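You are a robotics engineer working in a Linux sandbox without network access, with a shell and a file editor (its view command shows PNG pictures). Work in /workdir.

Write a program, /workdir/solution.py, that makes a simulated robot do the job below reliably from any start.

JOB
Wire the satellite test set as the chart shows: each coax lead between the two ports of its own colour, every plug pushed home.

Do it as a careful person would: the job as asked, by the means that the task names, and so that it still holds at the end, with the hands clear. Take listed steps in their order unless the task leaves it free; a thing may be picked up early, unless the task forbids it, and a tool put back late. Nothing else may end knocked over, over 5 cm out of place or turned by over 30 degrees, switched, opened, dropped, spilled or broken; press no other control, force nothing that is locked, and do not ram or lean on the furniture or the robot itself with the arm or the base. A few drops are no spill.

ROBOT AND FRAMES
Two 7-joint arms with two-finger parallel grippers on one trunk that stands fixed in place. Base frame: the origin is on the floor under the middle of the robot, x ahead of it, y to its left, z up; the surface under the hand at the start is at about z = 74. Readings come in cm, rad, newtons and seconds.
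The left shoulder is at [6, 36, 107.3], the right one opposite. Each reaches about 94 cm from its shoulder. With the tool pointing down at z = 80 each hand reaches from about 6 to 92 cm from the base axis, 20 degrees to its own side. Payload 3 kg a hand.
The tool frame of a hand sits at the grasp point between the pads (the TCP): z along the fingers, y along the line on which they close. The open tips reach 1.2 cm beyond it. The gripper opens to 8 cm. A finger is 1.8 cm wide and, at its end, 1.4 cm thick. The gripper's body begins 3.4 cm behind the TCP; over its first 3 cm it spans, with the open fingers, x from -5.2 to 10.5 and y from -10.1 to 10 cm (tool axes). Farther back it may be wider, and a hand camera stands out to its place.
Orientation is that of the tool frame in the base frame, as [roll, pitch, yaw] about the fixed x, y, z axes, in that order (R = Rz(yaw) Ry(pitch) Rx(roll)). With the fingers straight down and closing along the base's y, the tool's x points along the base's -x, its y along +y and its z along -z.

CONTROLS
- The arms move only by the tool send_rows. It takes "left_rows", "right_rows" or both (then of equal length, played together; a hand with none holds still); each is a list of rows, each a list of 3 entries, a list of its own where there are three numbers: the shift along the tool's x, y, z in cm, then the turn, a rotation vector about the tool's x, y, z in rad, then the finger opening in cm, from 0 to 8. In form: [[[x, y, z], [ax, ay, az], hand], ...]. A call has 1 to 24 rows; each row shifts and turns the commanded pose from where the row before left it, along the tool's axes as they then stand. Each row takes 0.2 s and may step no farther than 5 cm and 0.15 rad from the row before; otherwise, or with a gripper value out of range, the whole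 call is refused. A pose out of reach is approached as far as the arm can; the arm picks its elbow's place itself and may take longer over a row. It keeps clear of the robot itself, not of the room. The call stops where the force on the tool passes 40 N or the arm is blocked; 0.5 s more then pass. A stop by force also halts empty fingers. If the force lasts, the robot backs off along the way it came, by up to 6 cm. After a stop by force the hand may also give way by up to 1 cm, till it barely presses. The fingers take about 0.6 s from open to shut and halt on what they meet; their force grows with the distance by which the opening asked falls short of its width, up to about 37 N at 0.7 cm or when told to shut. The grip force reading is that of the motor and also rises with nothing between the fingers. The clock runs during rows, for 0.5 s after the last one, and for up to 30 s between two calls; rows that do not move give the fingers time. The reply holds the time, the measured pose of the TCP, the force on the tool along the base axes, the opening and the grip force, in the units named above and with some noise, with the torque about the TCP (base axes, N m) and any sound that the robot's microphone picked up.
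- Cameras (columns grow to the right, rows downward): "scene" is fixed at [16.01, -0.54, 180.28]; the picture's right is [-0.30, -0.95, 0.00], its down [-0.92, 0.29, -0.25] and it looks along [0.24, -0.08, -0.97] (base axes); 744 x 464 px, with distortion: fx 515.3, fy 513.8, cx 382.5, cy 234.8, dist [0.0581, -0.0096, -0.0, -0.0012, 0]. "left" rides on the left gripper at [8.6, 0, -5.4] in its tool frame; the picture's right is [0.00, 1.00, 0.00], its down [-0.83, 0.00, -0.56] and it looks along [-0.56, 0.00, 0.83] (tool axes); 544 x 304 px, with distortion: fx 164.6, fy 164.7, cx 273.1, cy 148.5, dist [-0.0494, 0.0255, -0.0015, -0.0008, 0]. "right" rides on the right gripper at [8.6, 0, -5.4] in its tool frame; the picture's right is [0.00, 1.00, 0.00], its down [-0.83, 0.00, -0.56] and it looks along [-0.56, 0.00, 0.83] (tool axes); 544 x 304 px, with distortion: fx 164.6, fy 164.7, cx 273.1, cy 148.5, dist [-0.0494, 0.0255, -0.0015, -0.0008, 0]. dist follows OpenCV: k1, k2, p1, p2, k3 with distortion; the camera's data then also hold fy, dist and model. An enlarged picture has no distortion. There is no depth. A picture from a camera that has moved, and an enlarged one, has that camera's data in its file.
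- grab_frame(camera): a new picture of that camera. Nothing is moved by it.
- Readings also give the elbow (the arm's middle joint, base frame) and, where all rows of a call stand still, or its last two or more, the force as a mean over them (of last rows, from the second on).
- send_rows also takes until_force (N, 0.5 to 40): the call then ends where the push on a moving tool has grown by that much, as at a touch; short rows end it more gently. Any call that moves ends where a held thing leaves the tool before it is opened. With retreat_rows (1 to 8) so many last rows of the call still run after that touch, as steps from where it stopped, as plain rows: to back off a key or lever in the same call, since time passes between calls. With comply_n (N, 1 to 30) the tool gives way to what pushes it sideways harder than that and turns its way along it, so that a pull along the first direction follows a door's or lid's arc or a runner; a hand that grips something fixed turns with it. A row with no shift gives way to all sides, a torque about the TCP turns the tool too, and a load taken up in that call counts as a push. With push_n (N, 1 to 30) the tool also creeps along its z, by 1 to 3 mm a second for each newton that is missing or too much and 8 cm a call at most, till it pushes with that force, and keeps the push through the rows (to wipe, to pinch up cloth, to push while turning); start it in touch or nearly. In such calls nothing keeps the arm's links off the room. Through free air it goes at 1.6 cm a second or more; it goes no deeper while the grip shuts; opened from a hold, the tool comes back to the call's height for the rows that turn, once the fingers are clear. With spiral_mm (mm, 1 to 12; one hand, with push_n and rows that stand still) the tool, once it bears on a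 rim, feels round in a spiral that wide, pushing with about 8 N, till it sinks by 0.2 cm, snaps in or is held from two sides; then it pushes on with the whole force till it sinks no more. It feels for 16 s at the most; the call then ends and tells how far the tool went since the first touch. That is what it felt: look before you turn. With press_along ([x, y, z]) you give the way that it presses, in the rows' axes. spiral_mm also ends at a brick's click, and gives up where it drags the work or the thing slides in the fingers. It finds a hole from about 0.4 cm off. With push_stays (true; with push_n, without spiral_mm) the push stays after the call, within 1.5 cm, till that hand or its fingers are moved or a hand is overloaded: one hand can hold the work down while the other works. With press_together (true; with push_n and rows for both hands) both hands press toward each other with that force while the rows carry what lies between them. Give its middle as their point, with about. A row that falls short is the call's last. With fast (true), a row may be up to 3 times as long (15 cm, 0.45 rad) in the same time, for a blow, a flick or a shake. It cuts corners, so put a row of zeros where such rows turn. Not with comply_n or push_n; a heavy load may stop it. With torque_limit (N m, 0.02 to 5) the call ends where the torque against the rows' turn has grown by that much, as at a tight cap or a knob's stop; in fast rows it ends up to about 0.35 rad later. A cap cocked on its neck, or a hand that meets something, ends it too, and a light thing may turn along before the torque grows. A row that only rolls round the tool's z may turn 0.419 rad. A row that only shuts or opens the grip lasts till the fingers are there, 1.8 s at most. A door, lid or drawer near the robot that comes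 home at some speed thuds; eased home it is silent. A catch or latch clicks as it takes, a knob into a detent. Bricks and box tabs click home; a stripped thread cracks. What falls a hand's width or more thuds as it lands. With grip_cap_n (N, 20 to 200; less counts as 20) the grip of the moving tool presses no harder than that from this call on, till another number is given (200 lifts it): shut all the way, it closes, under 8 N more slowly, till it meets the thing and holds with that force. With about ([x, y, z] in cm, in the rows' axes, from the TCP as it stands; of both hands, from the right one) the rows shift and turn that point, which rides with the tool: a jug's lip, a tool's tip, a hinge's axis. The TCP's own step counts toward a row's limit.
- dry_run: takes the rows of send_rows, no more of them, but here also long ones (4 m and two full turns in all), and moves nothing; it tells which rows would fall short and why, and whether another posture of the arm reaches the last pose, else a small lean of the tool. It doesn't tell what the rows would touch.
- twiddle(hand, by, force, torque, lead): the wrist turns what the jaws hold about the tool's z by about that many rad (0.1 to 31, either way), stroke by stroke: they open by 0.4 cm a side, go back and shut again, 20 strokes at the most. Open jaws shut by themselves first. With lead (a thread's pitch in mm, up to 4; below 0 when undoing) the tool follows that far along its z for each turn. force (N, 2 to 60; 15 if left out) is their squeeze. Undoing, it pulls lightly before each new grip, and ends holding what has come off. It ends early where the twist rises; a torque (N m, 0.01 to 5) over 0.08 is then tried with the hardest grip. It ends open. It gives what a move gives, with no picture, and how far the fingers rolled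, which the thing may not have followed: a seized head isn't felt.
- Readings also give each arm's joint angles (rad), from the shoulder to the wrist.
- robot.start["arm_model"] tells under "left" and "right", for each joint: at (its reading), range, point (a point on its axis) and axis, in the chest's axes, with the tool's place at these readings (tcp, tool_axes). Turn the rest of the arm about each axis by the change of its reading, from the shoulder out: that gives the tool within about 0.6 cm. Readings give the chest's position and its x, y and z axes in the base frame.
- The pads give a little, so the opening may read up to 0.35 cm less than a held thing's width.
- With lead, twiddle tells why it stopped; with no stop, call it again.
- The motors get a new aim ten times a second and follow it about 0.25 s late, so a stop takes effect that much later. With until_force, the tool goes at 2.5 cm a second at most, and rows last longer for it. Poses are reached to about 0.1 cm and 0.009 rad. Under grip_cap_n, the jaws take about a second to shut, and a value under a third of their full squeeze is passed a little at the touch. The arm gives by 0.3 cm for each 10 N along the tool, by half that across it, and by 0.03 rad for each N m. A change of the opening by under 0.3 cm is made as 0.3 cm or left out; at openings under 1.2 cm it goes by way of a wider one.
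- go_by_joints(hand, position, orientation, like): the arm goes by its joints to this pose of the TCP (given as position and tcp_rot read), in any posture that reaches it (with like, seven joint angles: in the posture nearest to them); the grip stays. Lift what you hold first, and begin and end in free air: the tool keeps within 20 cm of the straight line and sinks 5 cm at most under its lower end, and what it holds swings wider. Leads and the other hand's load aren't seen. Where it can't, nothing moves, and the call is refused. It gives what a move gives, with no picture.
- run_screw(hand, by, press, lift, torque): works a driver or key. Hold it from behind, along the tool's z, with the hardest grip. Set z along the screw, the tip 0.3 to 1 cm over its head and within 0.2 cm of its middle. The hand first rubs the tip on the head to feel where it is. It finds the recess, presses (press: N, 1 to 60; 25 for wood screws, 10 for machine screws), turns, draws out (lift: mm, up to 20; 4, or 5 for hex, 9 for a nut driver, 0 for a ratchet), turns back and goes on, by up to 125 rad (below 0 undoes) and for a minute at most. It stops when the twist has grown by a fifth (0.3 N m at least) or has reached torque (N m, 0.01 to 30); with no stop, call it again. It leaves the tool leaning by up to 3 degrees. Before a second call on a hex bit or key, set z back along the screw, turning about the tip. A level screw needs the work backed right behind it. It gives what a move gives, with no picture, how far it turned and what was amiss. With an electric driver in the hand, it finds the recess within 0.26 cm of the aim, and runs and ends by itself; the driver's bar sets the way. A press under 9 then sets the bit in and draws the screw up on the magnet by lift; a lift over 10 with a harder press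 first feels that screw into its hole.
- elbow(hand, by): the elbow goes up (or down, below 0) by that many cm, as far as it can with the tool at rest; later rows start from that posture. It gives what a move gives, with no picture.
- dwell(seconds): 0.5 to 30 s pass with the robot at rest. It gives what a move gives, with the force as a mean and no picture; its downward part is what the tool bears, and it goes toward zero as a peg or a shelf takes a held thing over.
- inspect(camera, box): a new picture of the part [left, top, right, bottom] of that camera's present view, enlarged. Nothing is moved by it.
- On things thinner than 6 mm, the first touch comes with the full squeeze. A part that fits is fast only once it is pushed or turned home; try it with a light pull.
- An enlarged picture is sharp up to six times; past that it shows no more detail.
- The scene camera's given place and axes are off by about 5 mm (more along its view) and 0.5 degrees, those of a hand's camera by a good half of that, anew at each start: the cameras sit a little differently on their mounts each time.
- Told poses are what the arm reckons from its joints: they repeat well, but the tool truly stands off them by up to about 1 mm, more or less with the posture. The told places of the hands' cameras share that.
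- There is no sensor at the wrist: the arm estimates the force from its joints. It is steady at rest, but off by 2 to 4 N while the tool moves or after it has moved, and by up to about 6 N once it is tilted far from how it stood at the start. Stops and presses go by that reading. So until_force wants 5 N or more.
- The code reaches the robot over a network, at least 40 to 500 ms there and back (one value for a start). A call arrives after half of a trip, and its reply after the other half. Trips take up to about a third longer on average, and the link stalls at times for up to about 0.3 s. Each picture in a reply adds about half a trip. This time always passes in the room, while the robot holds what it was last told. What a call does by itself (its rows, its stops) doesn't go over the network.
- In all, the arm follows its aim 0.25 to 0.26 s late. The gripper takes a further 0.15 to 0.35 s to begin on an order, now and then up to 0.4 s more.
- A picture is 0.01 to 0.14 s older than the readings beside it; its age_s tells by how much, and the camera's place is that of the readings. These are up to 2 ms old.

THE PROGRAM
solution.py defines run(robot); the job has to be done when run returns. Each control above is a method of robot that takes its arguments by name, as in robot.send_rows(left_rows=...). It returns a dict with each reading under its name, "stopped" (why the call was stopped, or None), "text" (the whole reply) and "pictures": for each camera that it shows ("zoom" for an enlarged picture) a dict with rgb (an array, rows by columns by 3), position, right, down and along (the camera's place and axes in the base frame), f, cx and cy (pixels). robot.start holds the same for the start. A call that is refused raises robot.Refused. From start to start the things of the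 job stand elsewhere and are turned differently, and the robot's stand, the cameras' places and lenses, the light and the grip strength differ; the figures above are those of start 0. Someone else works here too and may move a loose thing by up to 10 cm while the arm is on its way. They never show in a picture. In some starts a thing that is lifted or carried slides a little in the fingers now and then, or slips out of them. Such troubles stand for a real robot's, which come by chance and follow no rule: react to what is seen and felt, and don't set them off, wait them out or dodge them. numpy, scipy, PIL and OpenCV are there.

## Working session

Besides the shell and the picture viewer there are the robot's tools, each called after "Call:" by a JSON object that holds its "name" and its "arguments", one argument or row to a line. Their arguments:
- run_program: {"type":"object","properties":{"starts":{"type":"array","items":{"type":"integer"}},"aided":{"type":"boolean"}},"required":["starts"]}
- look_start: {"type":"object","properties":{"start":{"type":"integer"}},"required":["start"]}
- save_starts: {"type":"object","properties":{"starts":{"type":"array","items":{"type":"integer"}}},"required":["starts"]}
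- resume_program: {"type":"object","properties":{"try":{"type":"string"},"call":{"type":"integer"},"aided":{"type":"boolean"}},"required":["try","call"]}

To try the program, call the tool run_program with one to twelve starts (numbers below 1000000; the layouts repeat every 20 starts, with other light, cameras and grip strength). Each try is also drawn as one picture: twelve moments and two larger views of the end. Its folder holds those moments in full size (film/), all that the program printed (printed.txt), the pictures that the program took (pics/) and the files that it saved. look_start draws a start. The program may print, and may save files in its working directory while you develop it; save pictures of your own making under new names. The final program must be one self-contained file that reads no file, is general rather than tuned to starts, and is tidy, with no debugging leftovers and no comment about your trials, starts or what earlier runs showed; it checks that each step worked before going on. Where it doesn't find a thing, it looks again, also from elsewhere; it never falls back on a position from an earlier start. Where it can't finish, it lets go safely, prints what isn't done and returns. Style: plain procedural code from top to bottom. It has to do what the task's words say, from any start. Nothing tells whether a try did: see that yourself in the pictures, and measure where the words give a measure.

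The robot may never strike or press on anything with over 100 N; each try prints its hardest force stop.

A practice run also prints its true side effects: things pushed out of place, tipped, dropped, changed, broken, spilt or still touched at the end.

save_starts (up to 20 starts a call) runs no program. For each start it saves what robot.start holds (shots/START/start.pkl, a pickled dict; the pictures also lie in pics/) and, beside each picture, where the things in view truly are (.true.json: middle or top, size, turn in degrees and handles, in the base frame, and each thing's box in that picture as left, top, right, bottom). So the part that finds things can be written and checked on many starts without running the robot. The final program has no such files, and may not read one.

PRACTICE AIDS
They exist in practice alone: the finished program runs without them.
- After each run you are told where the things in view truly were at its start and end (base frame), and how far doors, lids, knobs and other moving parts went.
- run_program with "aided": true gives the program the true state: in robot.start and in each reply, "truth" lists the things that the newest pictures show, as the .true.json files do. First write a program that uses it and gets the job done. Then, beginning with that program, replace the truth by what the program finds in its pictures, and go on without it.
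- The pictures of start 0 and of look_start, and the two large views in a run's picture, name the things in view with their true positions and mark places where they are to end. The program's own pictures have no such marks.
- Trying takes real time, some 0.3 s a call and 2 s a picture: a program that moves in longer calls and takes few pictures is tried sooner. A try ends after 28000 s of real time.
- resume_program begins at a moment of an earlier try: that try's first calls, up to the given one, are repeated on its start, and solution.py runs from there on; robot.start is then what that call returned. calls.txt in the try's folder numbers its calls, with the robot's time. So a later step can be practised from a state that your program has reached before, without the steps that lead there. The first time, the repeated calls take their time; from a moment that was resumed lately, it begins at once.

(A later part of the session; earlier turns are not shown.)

```bash
cd /workdir && cat src/d_task.py
```

```text
# ---------------------------------------------------------------- the steps of the job

HANG_HEIGHT = 131.0     # of the hand that holds a hanging lead
HANG_DROP = 32.0        # from that hand down to the free plug
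PICK_TILT, TAKE_TILT = -50.0, 45.0
OVERBEND = 20.0         # a kink is bent back by this much more, as the lead springs back
FINGER = 1.4            # the thickness of a fingertip
SHOVE = 5.5             # how far the fingers go to push one plug back past the other
PICK_HOVER = 7.0        # of the hand over a lying plug while it looks at it
HOVER = 6.0             # of a plug's shoulder over its port while both are measured
AIM_AHEAD = 0.19        # a held plug looks this much nearer to the camera than it is
SIDE = {'left': 1, 'right': -1}
EASY_LEAN = {'left': 120.0, 'right': 225.0}
LEANS = {'left': np.arange(70, 201, 5.0), 'right': np.arange(160, 291, 5.0)}


def nominal_grip(angle, behind, beside):
    """A held plug in tool axes: its shoulder and axis, for a tool that leans by angle when the plug points down."""
    R = leaning(0.0, angle)
    return np.array([-beside, 0, -behind]) @ R, -UP @ R


PICK_GRIP = nominal_grip(90 + PICK_TILT, 2.0, 0.85)
TAKE_GRIP = nominal_grip(TAKE_TILT, 2.05, 0.75)


def grip_angle(grip):
    return np.degrees(np.arctan2(grip[1][0], grip[1][2]))


def grip_is_good(grip, slack):
    """Whether the plug lies deep enough between the pads for a push, and stands far enough out of them to go home."""
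    beside, _, behind = -leaning(0.0, grip_angle(grip)) @ grip[0]
    return abs(grip_angle(grip) - 43) < 14 + 30 * slack and behind > 1.6 - slack and beside < 1.3 + slack


def over_port(port, grip, lean, height):
    """The tool's pose that holds the plug upright with its shoulder this high over the port."""
    R = leaning(lean, grip_angle(grip))
    R = turn_onto(R @ grip[1], -UP) @ R
    return port + height * UP - R @ grip[0], R


def plan_insertion(hand, port, grip, near=None):
    """The side to which the hand best leans at this port, the arm's posture there and the cost."""
    plans = []
    for lean in LEANS[hand]:
        p, R = over_port(port, grip, lean, 0)
        if clearance(p + HAND_POINTS @ R.T).min() > 0:
            q, cost = best_posture(hand, p, R, near)
            plans.append((lean, q, cost + ((lean - EASY_LEAN[hand]) / 40) ** 2))
    return min(plans, key=lambda plan: plan[2], default=(EASY_LEAN[hand], None, np.inf))


def holds_plug(hand):
    return 1.1 < opening(hand) < 1.6


def holds_lead(hand):
    return state['grip'][hand] is not None and 0.15 < opening(hand) < 1.6


def check_grips():
    for hand in HANDS:
        if state['grip'][hand] and not holds_lead(hand):
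            raise Setback(f'the lead slipped out of the {hand} hand')


def park_place(hand, shift=(0, 0)):
    return on_board(-7 + shift[0], SIDE[hand] * (27 + shift[1]), 106)


def park(robot, hand, shift=(0, 0)):
    """Takes the hand to where it is out of the way and sees its side of the table."""
    if np.linalg.norm(pose(hand)[0] - park_place(hand, shift)) > 1.5:
        travel(robot, hand, park_place(hand, shift), leaning(180.0, -5))


def survey(robot):
    """Finds the board and the chart; returns the ports of each colour."""
    for x, left_y, right_y in ((46, 22, -20), (40, 36, -4), (55, 8, -32)):
        for hand, y in (('right', right_y), ('left', left_y))[::1 if right_y < -10 else -1]:
            travel(robot, hand, np.array([x, y, 106.0]), leaning(180.0, -5))
        shots = [look(robot, hand) for hand in HANDS]
        board, quality = locate_board(shots)
        if quality > 0.25:
            state['board'], state['chart'] = board, locate_chart(shots, board)[0]
            return pair_ports(shots, board)
    raise Setback('the test set was not found')


def distinct(fits, least, apart):
    """Those of the fits that score well enough and do not lie on a better one, best first."""
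    kept = []
    for fit in sorted(fits, key=lambda fit: -fit[2]):
        if fit[2] > least and all(np.linalg.norm(fit[0] - k[0] - BODY / 2 * (fit[1] - k[1])) > apart for k in kept):
            kept.append(fit)
    return kept


def failed_picks(shoulder):
    """The kinds of ways in which getting at a plug at this place has failed."""
    return [kind for place, kind in state['failed picks'] if np.linalg.norm(place - shoulder) < 1.2]


def plug_sightings(robot, colour, raised):
    """Looks closely at the likeliest spots on the table or the test set; yields the plugs seen at each, best first."""
    hints = []
    for hand in HANDS:
        middle, reach = (on_board(0, 0, TABLE), 19) if raised else (on_board(6, SIDE[hand] * 29, TABLE), 30)
        shot = look_closely(robot, hand, middle, 14) if raised else look(robot, hand)
        hints += [(*fit, hand) for fit in lying_plugs(shot, colour, resting_places(shot, middle, reach, raised), 3)]
    for shoulder, _, _, hand in distinct(hints, 0.2, 6.0)[:3]:
        close = look_closely(robot, hand, shoulder, 7.0)
        fits = lying_plugs(close, colour, resting_places(close, shoulder, 7, raised), 4)
        yield distinct([(p, axis, quality - 0.06 * len(failed_picks(p))) for p, axis, quality in fits], 0.27, 1.5)


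def find_loose_plugs(robot, colour):
    """Looks for the lead's plugs from one place after another, till one is certain or at least likely."""
    likely = []
    for shift in ((0, 0), (8, -9), (-5, 8)):
        for hand in HANDS:
            park(robot, hand, shift)
        for raised in (False, True):
            for plugs in plug_sightings(robot, colour, raised):
                if plugs and plugs[0][2] > 0.4:
                    return plugs
                likely += plugs
        if distinct(likely, 0.33, 1.5):
            break
    if not likely:
        raise Setback('no plug of it was found')
    return distinct(likely, 0, 1.5)


def gap_to_others(plug, plugs, low, high):
    """How far the other plugs and the first bit of their leads stay off a rectangle in this plug's frame."""
    along = np.arange(-BODY - BOOT - 3, BARREL, 0.3)
    radii = np.select([along > 0, along > -BODY, along > -BODY - BOOT], [0.45, FLAT, 0.4], 0.2)
    place = (*plug[0][:2], azimuth_of(plug[1]))
    return min([(box_distance(local(other[0] + along[:, None] * other[1], place)[:, :2], low, high) - radii).min()
                for other in plugs if other is not plug], default=9.0)


def opening_for(plug, plugs, skew):
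    """The opening with which the fingers, turned by skew, fit down beside this plug; None if it is hemmed in."""
    for width in np.array([2.8, 2.4, 2.0]) + skew / 30:
        half = width / 2 + FINGER + skew / 40
        if gap_to_others(plug, plugs, (-3.4, -half), (-0.3, half)) > 0.1:
            return width
    return None


def over_table(spot, R):
    """The tool's place that puts the ends of the fingers just over the surface on which a plug lies at this spot."""
    return spot - 1.2 * R[:, 2] + (0.1 - FLAT + 0.9 * abs(R[2, 0])) * UP


def ways_to_pick(plug, plugs):
    """Yields ways to grip a lying plug as (cost, kind, place, axes, opening).
    Only a pick at PICK_TILT holds the plug so that it can be plugged in."""
    shoulder, axis, _ = plug
    ways = [(PICK_TILT, turn, 0) for turn in (0, -12, 12, -24, 24)]
    ways += [(tilt, flip + turn, 8) for tilt in (-20, 0) for flip in (0, 180) for turn in (0, -24, 24)]
    for tilt, turn, cost in ways:
        skew, R = abs((turn + 90) % 180 - 90), leaning(azimuth_of(axis) + turn, tilt)
        if tilt == PICK_TILT:
            p = shoulder - 1.5 * axis + 1.5 * heading(azimuth_of(axis) + turn) - R @ PICK_GRIP[0]
        else:
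            p = over_table(shoulder - BODY / 2 * axis, R)
        width = opening_for(plug, plugs, skew)
        yield cost + skew / 15 + (2.8 - width if width else 14), tilt, p, R, width or 2.0


def ways_to_shove(plug, plugs):
    """Yields ways to set the shut fingers down before a plug's tip, from where they can push it back into the open."""
    shoulder, axis, _ = plug
    for tilt, flip, aside in grid([-15, 0, 15], [0, 180], [-0.9, 0, 0.9]):
        spot = shoulder + (BARREL + 1.6) * axis + aside * heading(azimuth_of(axis) + 90)
        landing, sweep = [gap_to_others(plug, plugs, (back, aside - FINGER), (4, aside + FINGER)) for back in (1.3, -3)]
        if landing > 0 and clearance(spot + grid([-1, 1], [-1, 1], [0])).min() > 0:
            R = leaning(azimuth_of(axis) + flip, tilt)
            yield 5 + abs(tilt) / 20 + abs(aside) + 3 * np.clip(-sweep, 0, 1), 'shove', over_table(spot, R), R, 0


def plan_pick(plugs):
    """What to do with which of the lying plugs: returns the hand, its posture, the plug and the way."""
    options = []
    for plug in plugs:
        ways, failed = list(ways_to_pick(plug, plugs)), failed_picks(plug[0])
        if failed or not opening_for(plug, plugs, 0):
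            ways += ways_to_shove(plug, plugs)
        for cost, kind, p, R, width in ways:
            cost += 7 * failed.count(kind) + 25 * max(0, 0.55 - plug[2])
            least = cost + shortfall(clearance(p + HAND_POINTS @ R.T)[None], 2.0)[0]
            for hand in HANDS:
                across = 0.2 * max(0, -SIDE[hand] * local(p, state['board'])[1])
                options.append((least + across, cost + across, hand, plug, (kind, p, R, width)))
    best_cost, best = 40, None
    for least, cost, hand, plug, way in sorted(options, key=lambda option: option[0]):
        if least < best_cost:
            _, p, R, _ = way
            q, effort = best_posture(hand, p, R, other=joints(OTHER[hand]))
            effort += best_posture(hand, p + PICK_HOVER * UP, R, q)[1]
            if cost + effort < best_cost:
                best_cost, best = cost + effort, (hand, q, plug, way)
    if best is None:
        raise Setback('its plugs lie where no hand can get at them')
    return best


def look_at_lying_plug(robot, hand, colour, shoulder, axis):
    """The shoulder and axis of the plug that lies at about this pose, seen from close by."""
    middle, steps = shoulder - BODY / 2 * axis, np.arange(-1.5, 1.6, 0.25)
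    fits = lying_plugs(look_closely(robot, hand, middle, 4.0), colour, middle + grid(steps, steps, [0]), 2)
    fits = [fit for fit in fits if fit[1] @ axis > 0.9 and fit[2] > 0.25]
    if not fits:
        raise Setback('the plug is no longer where it was seen')
    return max(fits, key=lambda fit: fit[2] - 0.1 * np.linalg.norm(fit[0] - shoulder))[:2]


def go_down_at_plug(robot, colour):
    """Brings a hand down to one of the lead's lying plugs; returns the hand, the kind of way, and the plug's pose."""
    hand, q, (seen, seen_axis, _), (kind, p, R, width) = plan_pick(find_loose_plugs(robot, colour))
    state['failed picks'].append((seen, kind))
    travel(robot, hand, p + PICK_HOVER * UP, R, q)
    shoulder, axis = look_at_lying_plug(robot, hand, colour, seen, seen_axis)
    turn = turn_onto(seen_axis, axis)
    p, R = shoulder + turn @ (p - seen), turn @ R
    reach(robot, hand, p + 2 * UP, R, width)
    move(robot, hand, p, R, step=0.5, until_force=9)
    if pose(hand)[0][2] - p[2] > 0.6:
        raise Setback('the fingers came down on something')
    return hand, kind, shoulder, axis


def pick(robot, colour):
    """Picks one of the lead's plugs up from where it lies, after parting the plugs if they hem each other in."""
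    for _ in range(4):
        hand, kind, shoulder, axis = go_down_at_plug(robot, colour)
        if kind != 'shove':
            break
        move(robot, hand, pose(hand)[0] - SHOVE * axis, step=0.5, until_force=9)
        move(robot, hand, pose(hand)[0] + 0.3 * axis + PICK_HOVER * UP, width=4)
    else:
        raise Setback('its plugs could not be parted')
    move(robot, hand, width=0)
    if not holds_plug(hand):
        raise Setback('the fingers missed the plug')
    p, R = pose(hand)
    held_axis = unit(axis @ R * [1, 0, 1])
    state['grip'][hand] = (shoulder - 1.5 * axis - p) @ R * [1, 0, 1] + 1.5 * held_axis, held_axis
    state['failed picks'].pop()
    move(robot, hand, p + PICK_HOVER * UP, R)
    check_grips()


def hang_pose(spot, lean):
    """The holding hand's pose that lets the free plug hang at this spot."""
    return spot + HANG_DROP * UP + 4 * heading(lean), leaning(lean, 90 + PICK_TILT)


def plan_hang(holder, plans):
    """Where the lead is to hang, over the bare table beside the test set, and each hand's lean and posture there."""
    taker = OTHER[holder]
    options = []
    for x, y in grid([-6, 0], [25, 30]):
        spot = on_board(x, SIDE[holder] * y, HANG_HEIGHT - HANG_DROP)
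        takes = [(lean, *best_posture(taker, *over_port(spot, TAKE_GRIP, lean, 0), plans[taker][1]))
                 for lean in EASY_LEAN[taker] + np.array([-10, 5, 20]) * SIDE[holder]]
        take = min(takes, key=lambda plan: plan[2])
        for turn in (0, 20, 40):
            lean = EASY_LEAN[holder] + turn * SIDE[holder]
            q, cost = best_posture(holder, *hang_pose(spot, lean), plans[holder][1], take[1])
            options.append((cost + take[2] + turn / 30 - y / 5, spot, {holder: (lean, q), taker: take[:2]}))
    return min(options, key=lambda option: option[0])[1:]


def wait(robot, seconds):
    take_readings(robot.dwell(seconds=seconds))
    check_grips()


def lift_to_hang(robot, holder, spot, lean, q):
    """Lifts the lead clear of everything and lets its free plug hang at the spot."""
    p, R = pose(holder)
    if p[2] < HANG_HEIGHT - 10:
        travel(robot, holder, (0.7 * p + 0.3 * spot) * [1, 1, 0] + (HANG_HEIGHT - 6) * UP, R)
        check_grips()
    travel(robot, holder, *hang_pose(spot, lean), q)
    check_grips()


def viewpoint(middle, lean, distance, above):
    """The taking hand's pose for a look at a hanging plug."""
    p, R = over_port(middle, TAKE_GRIP, lean, above - BODY / 2)
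    return p + distance * heading(lean), R


def find_hanging_plug(robot, hand, spot, lean, q):
    """Looks for the hanging plug from one place after another; returns its middle and the lean that showed it."""
    for radius, turn, above in ((5, 0, -3), (7, 0, -3), (9, 15, -5), (9, -15, 4)):
        p, R = viewpoint(spot, lean + turn, 11, above)
        if np.linalg.norm(p - pose(hand)[0]) > 1:
            travel(robot, hand, p, R, q)
        wait(robot, 5)
        middle, _, quality = hanging_plug(look_closely(robot, hand, spot, radius + 2.5), spot, radius)
        if quality > 0.5 and np.linalg.norm(middle - spot) < radius + 2:
            return middle, lean + turn
    raise Setback('the hanging plug was not seen')


def triangulate_hanging_plug(robot, hand, middle, lean):
    """The middle and axis of the hanging plug, from a look from above and one from below that agree."""
    for _ in range(5):
        sightings = []
        for above in (3.0, -2.5):
            reach(robot, hand, *viewpoint(middle, lean, 5, above))
            check_grips()
            shot = look_closely(robot, hand, middle, 5.0)
            seen, axis, quality = hanging_plug(shot, middle, 2.5)
            if quality > 0.48:
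                middle = seen
                sightings.append((seen, axis, unit(seen - shot['position'])))
        if len(sightings) == 2:
            seen, axes, rays = map(np.array, zip(*sightings))
            weights = np.eye(3) - 0.995 * rays[:, :, None] * rays[:, None]
            middle = np.linalg.solve(weights.sum(0), np.einsum('nij,nj->i', weights, seen))
            if np.linalg.norm(np.cross(seen - middle, rays), axis=1).max() < 0.12:
                return middle, unit(axes.sum(0))
    raise Setback('the hanging plug did not come to rest')


def straighten(robot, hand, middle, lean, tilt):
    """Bends out the kink that makes a hanging plug point toward the hand by tilt."""
    R = leaning(lean, 40)
    reach(robot, hand, middle - 0.3 * R[:, 2], R, 5, step=1.0)
    move(robot, hand, width=0)
    bent = leaning(lean, min(40 + tilt + OVERBEND, 100))
    move(robot, hand, middle - 0.3 * bent[:, 2] - 4 * np.sin(np.radians(tilt)) * heading(lean), bent)
    move(robot, hand, width=6)
    reach(robot, hand, pose(hand)[0] + 5 * heading(lean))


def take_hanging_plug(robot, holder, plans):
    """Lifts the lead till it hangs free, and takes its lower plug with the other hand."""
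    taker = OTHER[holder]
    spot, ways = plan_hang(holder, plans)
    lift_to_hang(robot, holder, spot, *ways[holder])
    move(robot, taker, width=6)
    for tries_left in (2, 1, 0):
        middle, lean = find_hanging_plug(robot, taker, spot + BODY / 2 * UP, *ways[taker])
        middle, axis = triangulate_hanging_plug(robot, taker, middle, lean)
        tilt = np.degrees(np.arctan2(axis @ heading(lean), -axis[2]))
        if tilt < 12 or not tries_left:
            break
        straighten(robot, taker, middle, lean, tilt)
    R = turn_onto(-UP, axis) @ leaning(lean, TAKE_TILT)
    reach(robot, taker, middle + BODY / 2 * axis - R @ TAKE_GRIP[0], R, 4, step=1.0)
    move(robot, taker, width=0)
    if not holds_plug(taker):
        raise Setback('the fingers missed the hanging plug')
    state['grip'][taker] = TAKE_GRIP


def carry_to_ports(robot, ports, plans):
    """Carries the lead in both hands to over its ports, so that the right hand can go down to its port."""
    places = {'right': ports['right'], 'left': ports['right'] + 16 * unit((ports['left'] - ports['right']) * [1, 1, 0])}
    move_hands(robot, {hand: over_port(places[hand], TAKE_GRIP, plans[hand][0], 21) for hand in HANDS}, step=3.0)
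    check_grips()


def measure_grip(robot, hand, colour, slack):
    """Fits the held plug in the hand's own picture; returns its shoulder and axis in tool axes."""
    if not holds_plug(hand) or not grip_is_good(state['grip'][hand], 0.4):
        raise BadGrip(hand)
    p, R = pose(hand)
    shoulder, axis = p + R @ state['grip'][hand][0], R @ state['grip'][hand][1]
    shot = look_closely(robot, hand, shoulder - 1.35 * axis, 2.9)
    shoulder, axis, quality = fit_held_plug(shot, colour, shoulder, axis, R[:, 1])
    grip = (shoulder - p) @ R, axis @ R
    if quality < 0.25 or not grip_is_good(grip, slack):
        raise BadGrip(hand)
    state['grip'][hand] = grip
    return grip


def shoulder_of(hand):
    p, R = pose(hand)
    return p + R @ state['grip'][hand][0]


def push_home(robot, hand, port, lean):
    """Lowers the plug onto the port and pushes; tells how that went: 'home', 'missed' or 'stuck'."""
    grip = state['grip'][hand]
    move(robot, hand, *over_port(port, grip, lean, BARREL + 0.4))
    check_grips()
    reply = move(robot, hand, *over_port(port, grip, lean, -1.2), step=0.2, until_force=26)
    if 'snap' in str(reply.get('heard')):
        return 'home'
    return 'missed' if shoulder_of(hand)[2] - port[2] > BARREL - 0.3 else 'stuck'


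def measure_port(robot, hand, port, lean, q):
    """Holds the plug over its port and finds the port's middle; looks from other heights if a lead is in the way."""
    for height in HOVER + np.array([0, 2.5, -2, 5]):
        travel(robot, hand, *over_port(port, state['grip'][hand], lean, height), q)
        check_grips()
        found, quality = locate_port(look_closely(robot, hand, port, 2.0), port)
        if quality > 0.2:
            return found
    raise Setback('its port is hidden')


def insert(robot, hand, colour, port):
    """Measures the plug and its port, and pushes the plug home."""
    for misses in ([(0, 0), (0.18, 0), (-0.18, 0)], [(0, 0), (0, 0.15), (0, -0.15)], [(0, 0), (0.36, 0), (-0.36, 0)]):
        lean, q, cost = plan_insertion(hand, port, state['grip'][hand], joints(hand))
        if cost > 20:
            raise BadGrip(hand)
        found = measure_port(robot, hand, port, lean, q)
        before = state['grip'][hand]
        if abs(grip_angle(measure_grip(robot, hand, colour, 0.3)) - grip_angle(before)) > 6:
            continue
        for ahead, aside in misses:
            result = push_home(robot, hand, found + (AIM_AHEAD + ahead) * heading(lean) + aside * heading(lean + 90), lean)
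            if result != 'missed':
                break
        if result == 'home':
            state['home'][colour, hand] = np.r_[shoulder_of(hand)[:2], found[2]]
            return
        move(robot, hand, pose(hand)[0] + 4 * UP)
        check_grips()
    raise BadGrip(hand)


def let_go(robot, hand):
    """Opens the fingers and takes the hand up, then back."""
    move(robot, hand, width=max(2.4, opening(hand)))
    state['grip'][hand] = None
    p, R = pose(hand)
    move(robot, hand, p - 0.5 * R[:, 2] + 2.5 * UP, step=1.0)
    move(robot, hand, p - 6 * R[:, 2] + np.clip(100 - p[2], 2.5, 12) * UP)


def unplug(robot, hand, colour):
    """Takes a plug out of its port again, so that the lead's other end can be lifted by it."""
    port = state['home'].pop((colour, hand))
    lean, q, _ = plan_insertion(hand, port, PICK_GRIP)
    p, R = over_port(port, PICK_GRIP, lean, 0)
    state['home'][colour, hand] = port
    travel(robot, hand, p - 6 * R[:, 2] + 8 * UP, R, q)
    reach(robot, hand, p - 2.5 * R[:, 2] + 2.5 * UP, R, 2.5)
    reach(robot, hand, p + 2 * UP, R, step=1.0)
    move(robot, hand, p, R, step=0.5, until_force=10)
    move(robot, hand, width=0)
    if not holds_plug(hand):
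        raise Setback('the fingers missed the plug that was to come out again')
    del state['home'][colour, hand]
    state['grip'][hand] = PICK_GRIP
    move(robot, hand, p + 3 * UP, R, step=0.4)
    move(robot, hand, p + 14 * UP, R)
    check_grips()


def carry_on(robot, colour, ports):
    """Wires one lead, from whatever state it is in."""
    grips, home = state['grip'], [hand for hand in HANDS if (colour, hand) in state['home']]
    if len(home) == 1 and not any(grips.values()):
        unplug(robot, home.pop(), colour)
    if not home:
        plans = {hand: plan_insertion(hand, ports[hand], TAKE_GRIP) for hand in HANDS}
        if not any(grips.values()):
            pick(robot, colour)
        if not all(grips.values()):
            take_hanging_plug(robot, 'left' if grips['left'] else 'right', plans)
        carry_to_ports(robot, ports, plans)
        for hand in HANDS:
            measure_grip(robot, hand, colour, 0)
    for hand in ('right', 'left'):
        if grips[hand]:
            insert(robot, hand, colour, ports[hand])
            let_go(robot, hand)
            park(robot, hand)


def regroup(robot, release):
    """After a setback: the hand named by release lets go of its plug, and the empty hands go out of the way."""
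    empty = [hand for hand in HANDS if not holds_lead(hand)]
    if release and release not in empty:
        if not empty:
            move_hands(robot, {hand: (pose(hand)[0] + (118 - pose(hand)[0][2]) * UP, pose(hand)[1]) for hand in HANDS})
        empty.append(release)
    for hand in empty:
        state['grip'][hand] = None
        if np.linalg.norm(pose(hand)[0] - park_place(hand)) > 1.5:
            let_go(robot, hand)
    for hand in empty:
        park(robot, hand)


def lay_down(robot, hand):
    """Lowers the lead that this hand alone holds, and lets go of it."""
    if tether(hand) is None:
        lift_to_hang(robot, hand, on_board(0, SIDE[hand] * 25, HANG_HEIGHT - HANG_DROP), EASY_LEAN[hand], None)
        move(robot, hand, pose(hand)[0] - (HANG_HEIGHT - HANG_DROP - TABLE) * UP, step=2.0)
        move(robot, hand, on_board(0, SIDE[hand] * 45, TABLE + 12), step=2.0)
    move(robot, hand, pose(hand)[0] * [1, 1, 0] + (TABLE + 4) * UP, step=1.0, until_force=8)
    let_go(robot, hand)
    park(robot, hand)


def empty_hands(robot):
    """Puts down whatever is held and parks both hands."""
    try:
        regroup(robot, 'left' if all(map(holds_lead, HANDS)) else None)
        for hand in filter(holds_lead, HANDS):
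            lay_down(robot, hand)
    except Setback:
        for hand in filter(holds_lead, HANDS):
            let_go(robot, hand)


def wire(robot, colour, ports):
    """Wires one lead, starting afresh if a setback repeats; returns None, or why it could not be done."""
    state['lead'], troubles = colour, []
    for _ in range(6):
        try:
            if len(troubles) > 1 and str(troubles[-1]) == str(troubles[-2]) and not troubles[-1].hand:
                empty_hands(robot)
            elif troubles:
                regroup(robot, troubles[-1].hand)
            return carry_on(robot, colour, ports)
        except Setback as setback:
            troubles.append(setback)
    empty_hands(robot)
    return troubles[-1]


def check_ports(robot):
    """Looks at each port that has been given its plug, and strikes out those that stand open."""
    for (colour, hand), port in list(state['home'].items()):
        if port_stands_open(look_closely(robot, hand, port, 3.0), port):
            del state['home'][colour, hand]


def work(robot, pairs):
    """Wires the leads, with further rounds for those that are left over; prints what is not done."""
    troubles = {}

    def unwired():
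        return [colour for colour in pairs if any((colour, hand) not in state['home'] for hand in HANDS)]

    for _ in range(3):
        for colour in unwired():
            troubles[colour] = wire(robot, colour, pairs[colour])
        check_ports(robot)
        if not unwired():
            break
    for colour in unwired():
        print(f"The {colour} lead is not wired: {troubles.get(colour) or 'a plug came out again'}.")


def run(robot):
    state.clear()
    state.update({'readings': dict(robot.start), 'offset': {}, 'mount': {}, 'home': {}, 'failed picks': [],
                  'grip': dict.fromkeys(HANDS), 'width': dict.fromkeys(HANDS, 8.0), 'chance': np.random.default_rng(1),
                  'board': np.array([150.0, 50, 0]), 'chart': np.array([300.0, 0, 0])})
    calibrate(robot)
    try:
        pairs = survey(robot)
    except Setback as setback:
        print(f'No lead is wired: {setback}.')
        return
    work(robot, pairs)
```

```bash
cd /workdir && cat src/c_arm.py
```

```text
# ---------------------------------------------------------------- the arms and the room they have

SHOULDER = np.array([6.0, -36.0, 107.3])
UPPER_ARM, ELBOW_OFFSET, FOREARM, WRIST_OFFSET, TOOL_LENGTH = 31.6, 8.25, 38.4, 8.8, 20.7
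JOINT_RANGE = np.array([[-2.86, 2.86], [-1.72, 1.72], [-2.86, 2.86], [0.11, 3.03], [-2.86, 2.86], [-0.57, 3.12], [-3.64, 2.07]])
LINK_RADII = np.array([7.5, 7.5, 7.5, 7.5, 7.0, 7.0, 6.5, 6.0, 6.0, 6.0, 6.0, 5.5])

# The gripper in its tool frame: corners of the palm, of the block on its back and of the camera; and balls round them.
HAND_POINTS = np.vstack([grid([-2, 2], np.linspace(-10.1, 10.1, 11), [-3.45, -9.5]), grid([-5.2], [-1.6, 1.6], [-4.5, -8.1]),
                         [(x, y, z) for x, z in ((9.1, -4.8), (9.85, -5.8), (10.6, -6.8), (8.8, -8.1), (7.2, -6.1), (5, -9))
                          for y in (-1.25, 1.25)]])
HAND_BALLS = np.array([(0, y, -6.3) for y in (-7.5, -3.7, 0, 3.7, 7.5)] + [(8.9, 0, -6.4), (0, 0, -0.8)])
BALL_RADII = np.r_[LINK_RADII, [3.8] * 5, 2.3, 3.0]


def pose(hand):
    readings = state['readings']
    return np.array(readings[hand + '_position'], float), Rotation.from_euler('xyz', readings[hand + '_tcp_rot']).as_matrix()


def joints(hand):
    return np.array(state['readings'][hand + '_joint angles'], float)


def opening(hand):
    return state['readings'][hand + '_gripper_width']


def leaning(azimuth, tilt):
    """The tool's axes with its camera side toward azimuth and the hand leant that way by tilt from upright."""
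    h, c, s = heading(azimuth), np.cos(np.radians(tilt)), np.sin(np.radians(tilt))
    x, z = c * h - s * UP, -c * UP - s * h
    return np.column_stack([x, np.cross(z, x), z])


def turn_onto(a, b):
    """The smallest rotation that takes direction a to direction b."""
    return Rotation.align_vectors([b], [a])[0].as_matrix()


def turned(a, b, angle):
    c, s = np.cos(angle)[..., None], np.sin(angle)[..., None]
    return c * a + s * b, c * b - s * a


def mirror(hand):
    return np.array([1.0, -1.0 if hand == 'left' else 1.0, 1.0])


def chain(hand, q):
    """For rows of joint angles: the tool's places and axes, and the middles of the balls that cover the arm."""
    q = np.atleast_2d(q)
    ex, ey, ez = [np.tile(e, (len(q), 1)) for e in np.eye(3)]
    n1, a2 = turned(ex, ey, q[:, 0])
    a3, n2 = turned(ez, n1, q[:, 1])
    n3, a4 = turned(n2, a2, q[:, 2])
    a5, n5 = turned(a3, n3, q[:, 3])
    m5, a6 = turned(n5, a4, q[:, 4])
    z, x6 = turned(a5, m5, q[:, 5])
    x, y = turned(x6, a6, q[:, 6])
    top = SHOULDER + UPPER_ARM * a3
    elbow = top + ELBOW_OFFSET * n3
    root = elbow - ELBOW_OFFSET * n5
    wrist = root + FOREARM * a5
    flange = wrist - WRIST_OFFSET * x6
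    m = mirror(hand)
    p, R = (flange + TOOL_LENGTH * z) * m, np.stack([x * m, y * m * m[1], z * m], -1)
    links = np.stack([top, (top + SHOULDER) / 2, elbow + 4 * a4, elbow - 4 * a4, root, root + 12 * a5, root + 24 * a5 + 3 * a6,
                      wrist - 8 * a5 + 6 * a6, wrist + 7.5 * a6, wrist, flange - 2 * z, flange + 6 * z], 1) * m
    return p, R, np.concatenate([links, p[:, None] + HAND_BALLS @ R.transpose(0, 2, 1)], 1)


def postures(hand, p, R):
    """Joint angles, sampled over the last joint's range, that put the tool at this pose."""
    m = mirror(hand)
    x, y, z = R[:, 0] * m, R[:, 1] * m * m[1], R[:, 2] * m
    q7 = np.linspace(*JOINT_RANGE[6], 240)
    x6, a6 = turned(x, y, -q7)
    span = p * m - TOOL_LENGTH * z + WRIST_OFFSET * x6 - SHOULDER
    l1, l2 = np.hypot(UPPER_ARM, ELBOW_OFFSET), np.hypot(FOREARM, ELBOW_OFFSET)
    found = []
    with np.errstate(invalid='ignore', divide='ignore'):
        q4 = (np.arctan(ELBOW_OFFSET / UPPER_ARM) + np.arctan(ELBOW_OFFSET / FOREARM)
              + np.arccos((dot(span, span) - l1 ** 2 - l2 ** 2) / (2 * l1 * l2)))
        along = UPPER_ARM * np.cos(q4) + ELBOW_OFFSET * np.sin(q4) + FOREARM
        across = ELBOW_OFFSET * np.cos(q4) - UPPER_ARM * np.sin(q4) - ELBOW_OFFSET
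        dz, dx = span @ z, dot(span, x6)
        for flip in (1, -1):
            q6 = (np.arctan2(-dx, dz) + flip * np.arccos(along / np.hypot(dx, dz)) + 1) % (2 * np.pi) - 1
            a5, m5 = turned(z, x6, -q6)
            n5 = (span - along[:, None] * a5) / across[:, None]
            a4 = np.cross(a5, n5)
            a3, n3 = turned(a5, n5, -q4)
            q5 = np.arctan2(dot(m5, a4), dot(m5, n5))
            for lean in (1, -1):
                q1 = np.arctan2(lean * a3[:, 1], lean * a3[:, 0])
                a2 = np.column_stack([-np.sin(q1), np.cos(q1), 0 * q1])
                q3 = np.arctan2(dot(a2, n3), dot(a2, a4))
                found.append(np.column_stack([q1, lean * np.arccos(a3[:, 2]), q3, q4, q5, q6, q7]))
        q = np.vstack(found)
        return q[((q > JOINT_RANGE[:, 0]) & (q < JOINT_RANGE[:, 1])).all(1)]


def shortfall(gaps, wanted):
    """A cost that starts where the least of the gaps falls under what is wanted and turns steep at a touch."""
    least = gaps.reshape(len(gaps), -1).min(1)
    return np.maximum(0, 1 - least / wanted) ** 2 * 2 + np.maximum(0, -least) * 30


def crowding(hand, q, other=None):
    """The cost of how near each posture brings the arm to things, to the trunk and to the other arm in its posture."""
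    p, R, balls = chain(hand, q)
    links = balls[:, :len(LINK_RADII)]
    cost = shortfall(clearance(p[:, None] + HAND_POINTS @ R.transpose(0, 2, 1)), 2.0)
    cost += shortfall(np.minimum(clearance(links), links[..., 2] - TABLE) - LINK_RADII, 4.0)
    cost += shortfall(box_distance(balls[:, 5:], (-30, -45, 0), (15, 45, 118)) - BALL_RADII[5:], 3.0)
    if other is not None:
        gaps = np.linalg.norm(balls[:, :, None] - chain(OTHER[hand], other)[2][0], axis=-1)
        cost += shortfall(gaps - BALL_RADII[:, None] - BALL_RADII - 1.0, 4.0)
    return cost


def strain(q):
    """The cost of each posture for being near the joints' ends, twisted or stretched."""
    room = np.minimum(q - JOINT_RANGE[:, 0], JOINT_RANGE[:, 1] - q)
    return (12 * (np.maximum(0, 0.4 - room) ** 2).sum(1) + 0.1 * (q[:, 2] ** 2 + q[:, 4] ** 2)
            + 5 * np.maximum(0, 0.8 - q[:, 3]) ** 2)


def easy_postures(hand, p, R, near, other, count):
    """The easiest few postures for this pose, if wanted close to another one, and their costs."""
    q = postures(hand, p, R)
    q = q[::1 + len(q) // 120]
    if not len(q):
        return q, np.zeros(0)
    cost = strain(q) + crowding(hand, q, other) + (0 if near is None else 0.2 * ((q - near) ** 2).sum(1))
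    order = np.argsort(cost)[:count]
    return q[order], cost[order]


def best_posture(hand, p, R, near=None, other=None):
    q, cost = easy_postures(hand, p, R, near, other, 1)
    return (q[0], cost[0]) if len(q) else (None, np.inf)


def tether(hand):
    """Where the other end of the lead in this hand is fast, if it is."""
    if not state['grip'][hand]:
        return None
    return pose(OTHER[hand])[0] if state['grip'][OTHER[hand]] else state['home'].get((state['lead'], OTHER[hand]))


def way_risk(hand, starts, ends):
    """The cost of the worst place on each straight way between postures."""
    way = (starts + np.linspace(0.1, 1, 10)[:, None, None] * (ends - starts)).reshape(-1, 7)
    places = chain(hand, way)[0]
    risk = crowding(hand, way, joints(OTHER[hand])) + shortfall(np.minimum(clearance(places), places[:, 2] - TABLE), 4.0)
    if tether(hand) is not None:
        risk += shortfall(LEAD_SPAN - np.linalg.norm(places - tether(hand), axis=1), 2.0)
    return risk.reshape(10, -1).max(0)


def plan_way(hand, p, R, near):
    """Postures that lead to this pose: just the last one, or one more where the straight way is not clear."""
    start = joints(hand)
    ends, cost = easy_postures(hand, p, R, start if near is None else near, joints(OTHER[hand]), 12)
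    if not len(ends):
        raise Setback(f'the {hand} hand cannot reach {p.round(1)}')
    risk = way_risk(hand, start, ends)
    i = (cost + risk).argmin()
    way, least = [ends[i]], risk[i]
    if least > 2:
        scatter = state['chance'].standard_normal((150, 7)) * np.linspace(0.1, 0.6, 150)[:, None]
        vias = np.clip((start + ends[i]) / 2 + scatter, JOINT_RANGE[:, 0] + 0.2, JOINT_RANGE[:, 1] - 0.2)
        risk = np.maximum(way_risk(hand, start, vias), way_risk(hand, vias, ends[i])) + 0.5 + (scatter ** 2).sum(1)
        risk += np.maximum(0, OVER_LEADS - chain(hand, vias)[0][:, 2])
        if risk.min() < least:
            way, least = [vias[risk.argmin()], ends[i]], risk.min()
    if least > 30:
        raise Setback(f'the {hand} hand has no clear way to {p.round(1)}')
    return way


# ---------------------------------------------------------------- moving and looking

class Setback(Exception):
    """A step did not work out; the job goes on from what the hands then hold."""
    hand = None         # the hand that has to let go of its plug first


class BadGrip(Setback):
    def __init__(self, hand):
        super().__init__(f'the plug in the {hand} hand could not be pushed home')
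        self.hand = hand


def take_readings(reply):
    state['readings'].update(reply)
    return reply


def move_hands(robot, goals, step=4.5, **limits):
    """Moves the tools together along straight lines to their goals, given for each hand as (place, axes)."""
    ways = {}
    for hand, (p, R) in goals.items():
        p0, R0 = pose(hand)
        ways[hand] = (p - p0) @ R0, Rotation.from_matrix(R0.T @ R).as_rotvec()
    count = int(np.ceil(max(max(np.linalg.norm(shift) / step, np.linalg.norm(turn) / 0.14, 1) for shift, turn in ways.values())))
    for first in range(0, count, 24):
        rows = {hand + '_rows': [[(shift @ Rotation.from_rotvec(turn * i / count).as_matrix() / count).tolist(),
                                  (turn / count).tolist(), state['width'][hand]] for i in range(first, min(first + 24, count))]
                for hand, (shift, turn) in ways.items()}
        reply = take_readings(robot.send_rows(**rows, **limits))
        if reply['stopped']:
            break
    return reply


def move(robot, hand, p=None, R=None, width=None, step=4.5, **limits):
    """Moves one tool along a straight line; what is not given stays as it is."""
    if width is not None:
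        state['width'][hand] = float(width)
    return move_hands(robot, {hand: (pose(hand)[0] if p is None else p, pose(hand)[1] if R is None else R)}, step, **limits)


def reach(robot, hand, p, R=None, width=None, step=4.5):
    """A straight move through free air that has to arrive."""
    reply = move(robot, hand, p, R, width, step)
    if np.linalg.norm(pose(hand)[0] - p) > 0.6:
        raise Setback(f"the {hand} hand was held up ({reply['stopped']})")


def swing(robot, hand, q, splits=2):
    """Goes straight to a posture by the joints, in shorter legs if the robot refuses the whole way."""
    p, R, _ = chain(hand, q)
    try:
        reply = take_readings(robot.go_by_joints(hand=hand, position=p[0].tolist(), like=q.tolist(),
                                                 orientation=Rotation.from_matrix(R[0]).as_euler('xyz').tolist()))
    except robot.Refused as refusal:
        if not splits:
            raise Setback(f'the {hand} arm did not move ({refusal})')
        swing(robot, hand, (joints(hand) + q) / 2, splits - 1)
        return swing(robot, hand, q, splits - 1)
    if np.linalg.norm(pose(hand)[0] - p[0]) > 1.0:
        raise Setback(f"the {hand} arm was held up ({reply['stopped']})")


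def travel(robot, hand, p, R, near=None):
    """Takes the tool to a pose by its joints, in a posture that is easy there and has a clear way."""
    for q in plan_way(hand, p, R, near):
        swing(robot, hand, q)


def as_shot(hand, picture):
    """A picture of a hand's camera with its data as arrays and its place corrected."""
    shot = {key: np.array(value) if isinstance(value, (list, tuple)) else value for key, value in picture.items()}
    shot['position'] = shot['position'] + pose(hand)[1] @ state['offset'][hand]
    return shot


def camera_now(hand):
    p, R = pose(hand)
    mount = state['mount'][hand]
    return dict(mount, position=p + R @ mount['position'], **{key: R @ mount[key] for key in ('right', 'down', 'along')})


def look(robot, hand):
    return as_shot(hand, robot.grab_frame(camera=hand)['pictures'][hand])


def look_closely(robot, hand, middle, radius):
    """An enlarged picture that covers a ball of this radius."""
    camera = camera_now(hand)
    height, width = camera['rgb'].shape[:2]
    pixels = project(camera, middle + radius * np.vstack([np.eye(3), -np.eye(3)]) @ [camera[k] for k in ('right', 'down', 'along')])
    size = np.array([width, height]) * np.clip((np.ptp(pixels, axis=0) / [width, height]).max(), 1 / 6, 1)
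    low = np.clip((pixels.min(0) + pixels.max(0) - size) / 2, 0, [width, height] - size)
    return as_shot(hand, robot.inspect(camera=hand, box=[int(v) for v in (*low, *(low + size))])['pictures']['zoom'])


def calibrate(robot):
    for hand in HANDS:
        state['offset'][hand] = np.zeros(3)
        state['offset'][hand] = camera_offset(as_shot(hand, robot.start['pictures'][hand]), hand)
        shot, (p, R) = as_shot(hand, robot.start['pictures'][hand]), pose(hand)
        state['mount'][hand] = dict(shot, position=(shot['position'] - p) @ R,
                                    **{key: shot[key] @ R for key in ('right', 'down', 'along')})
```

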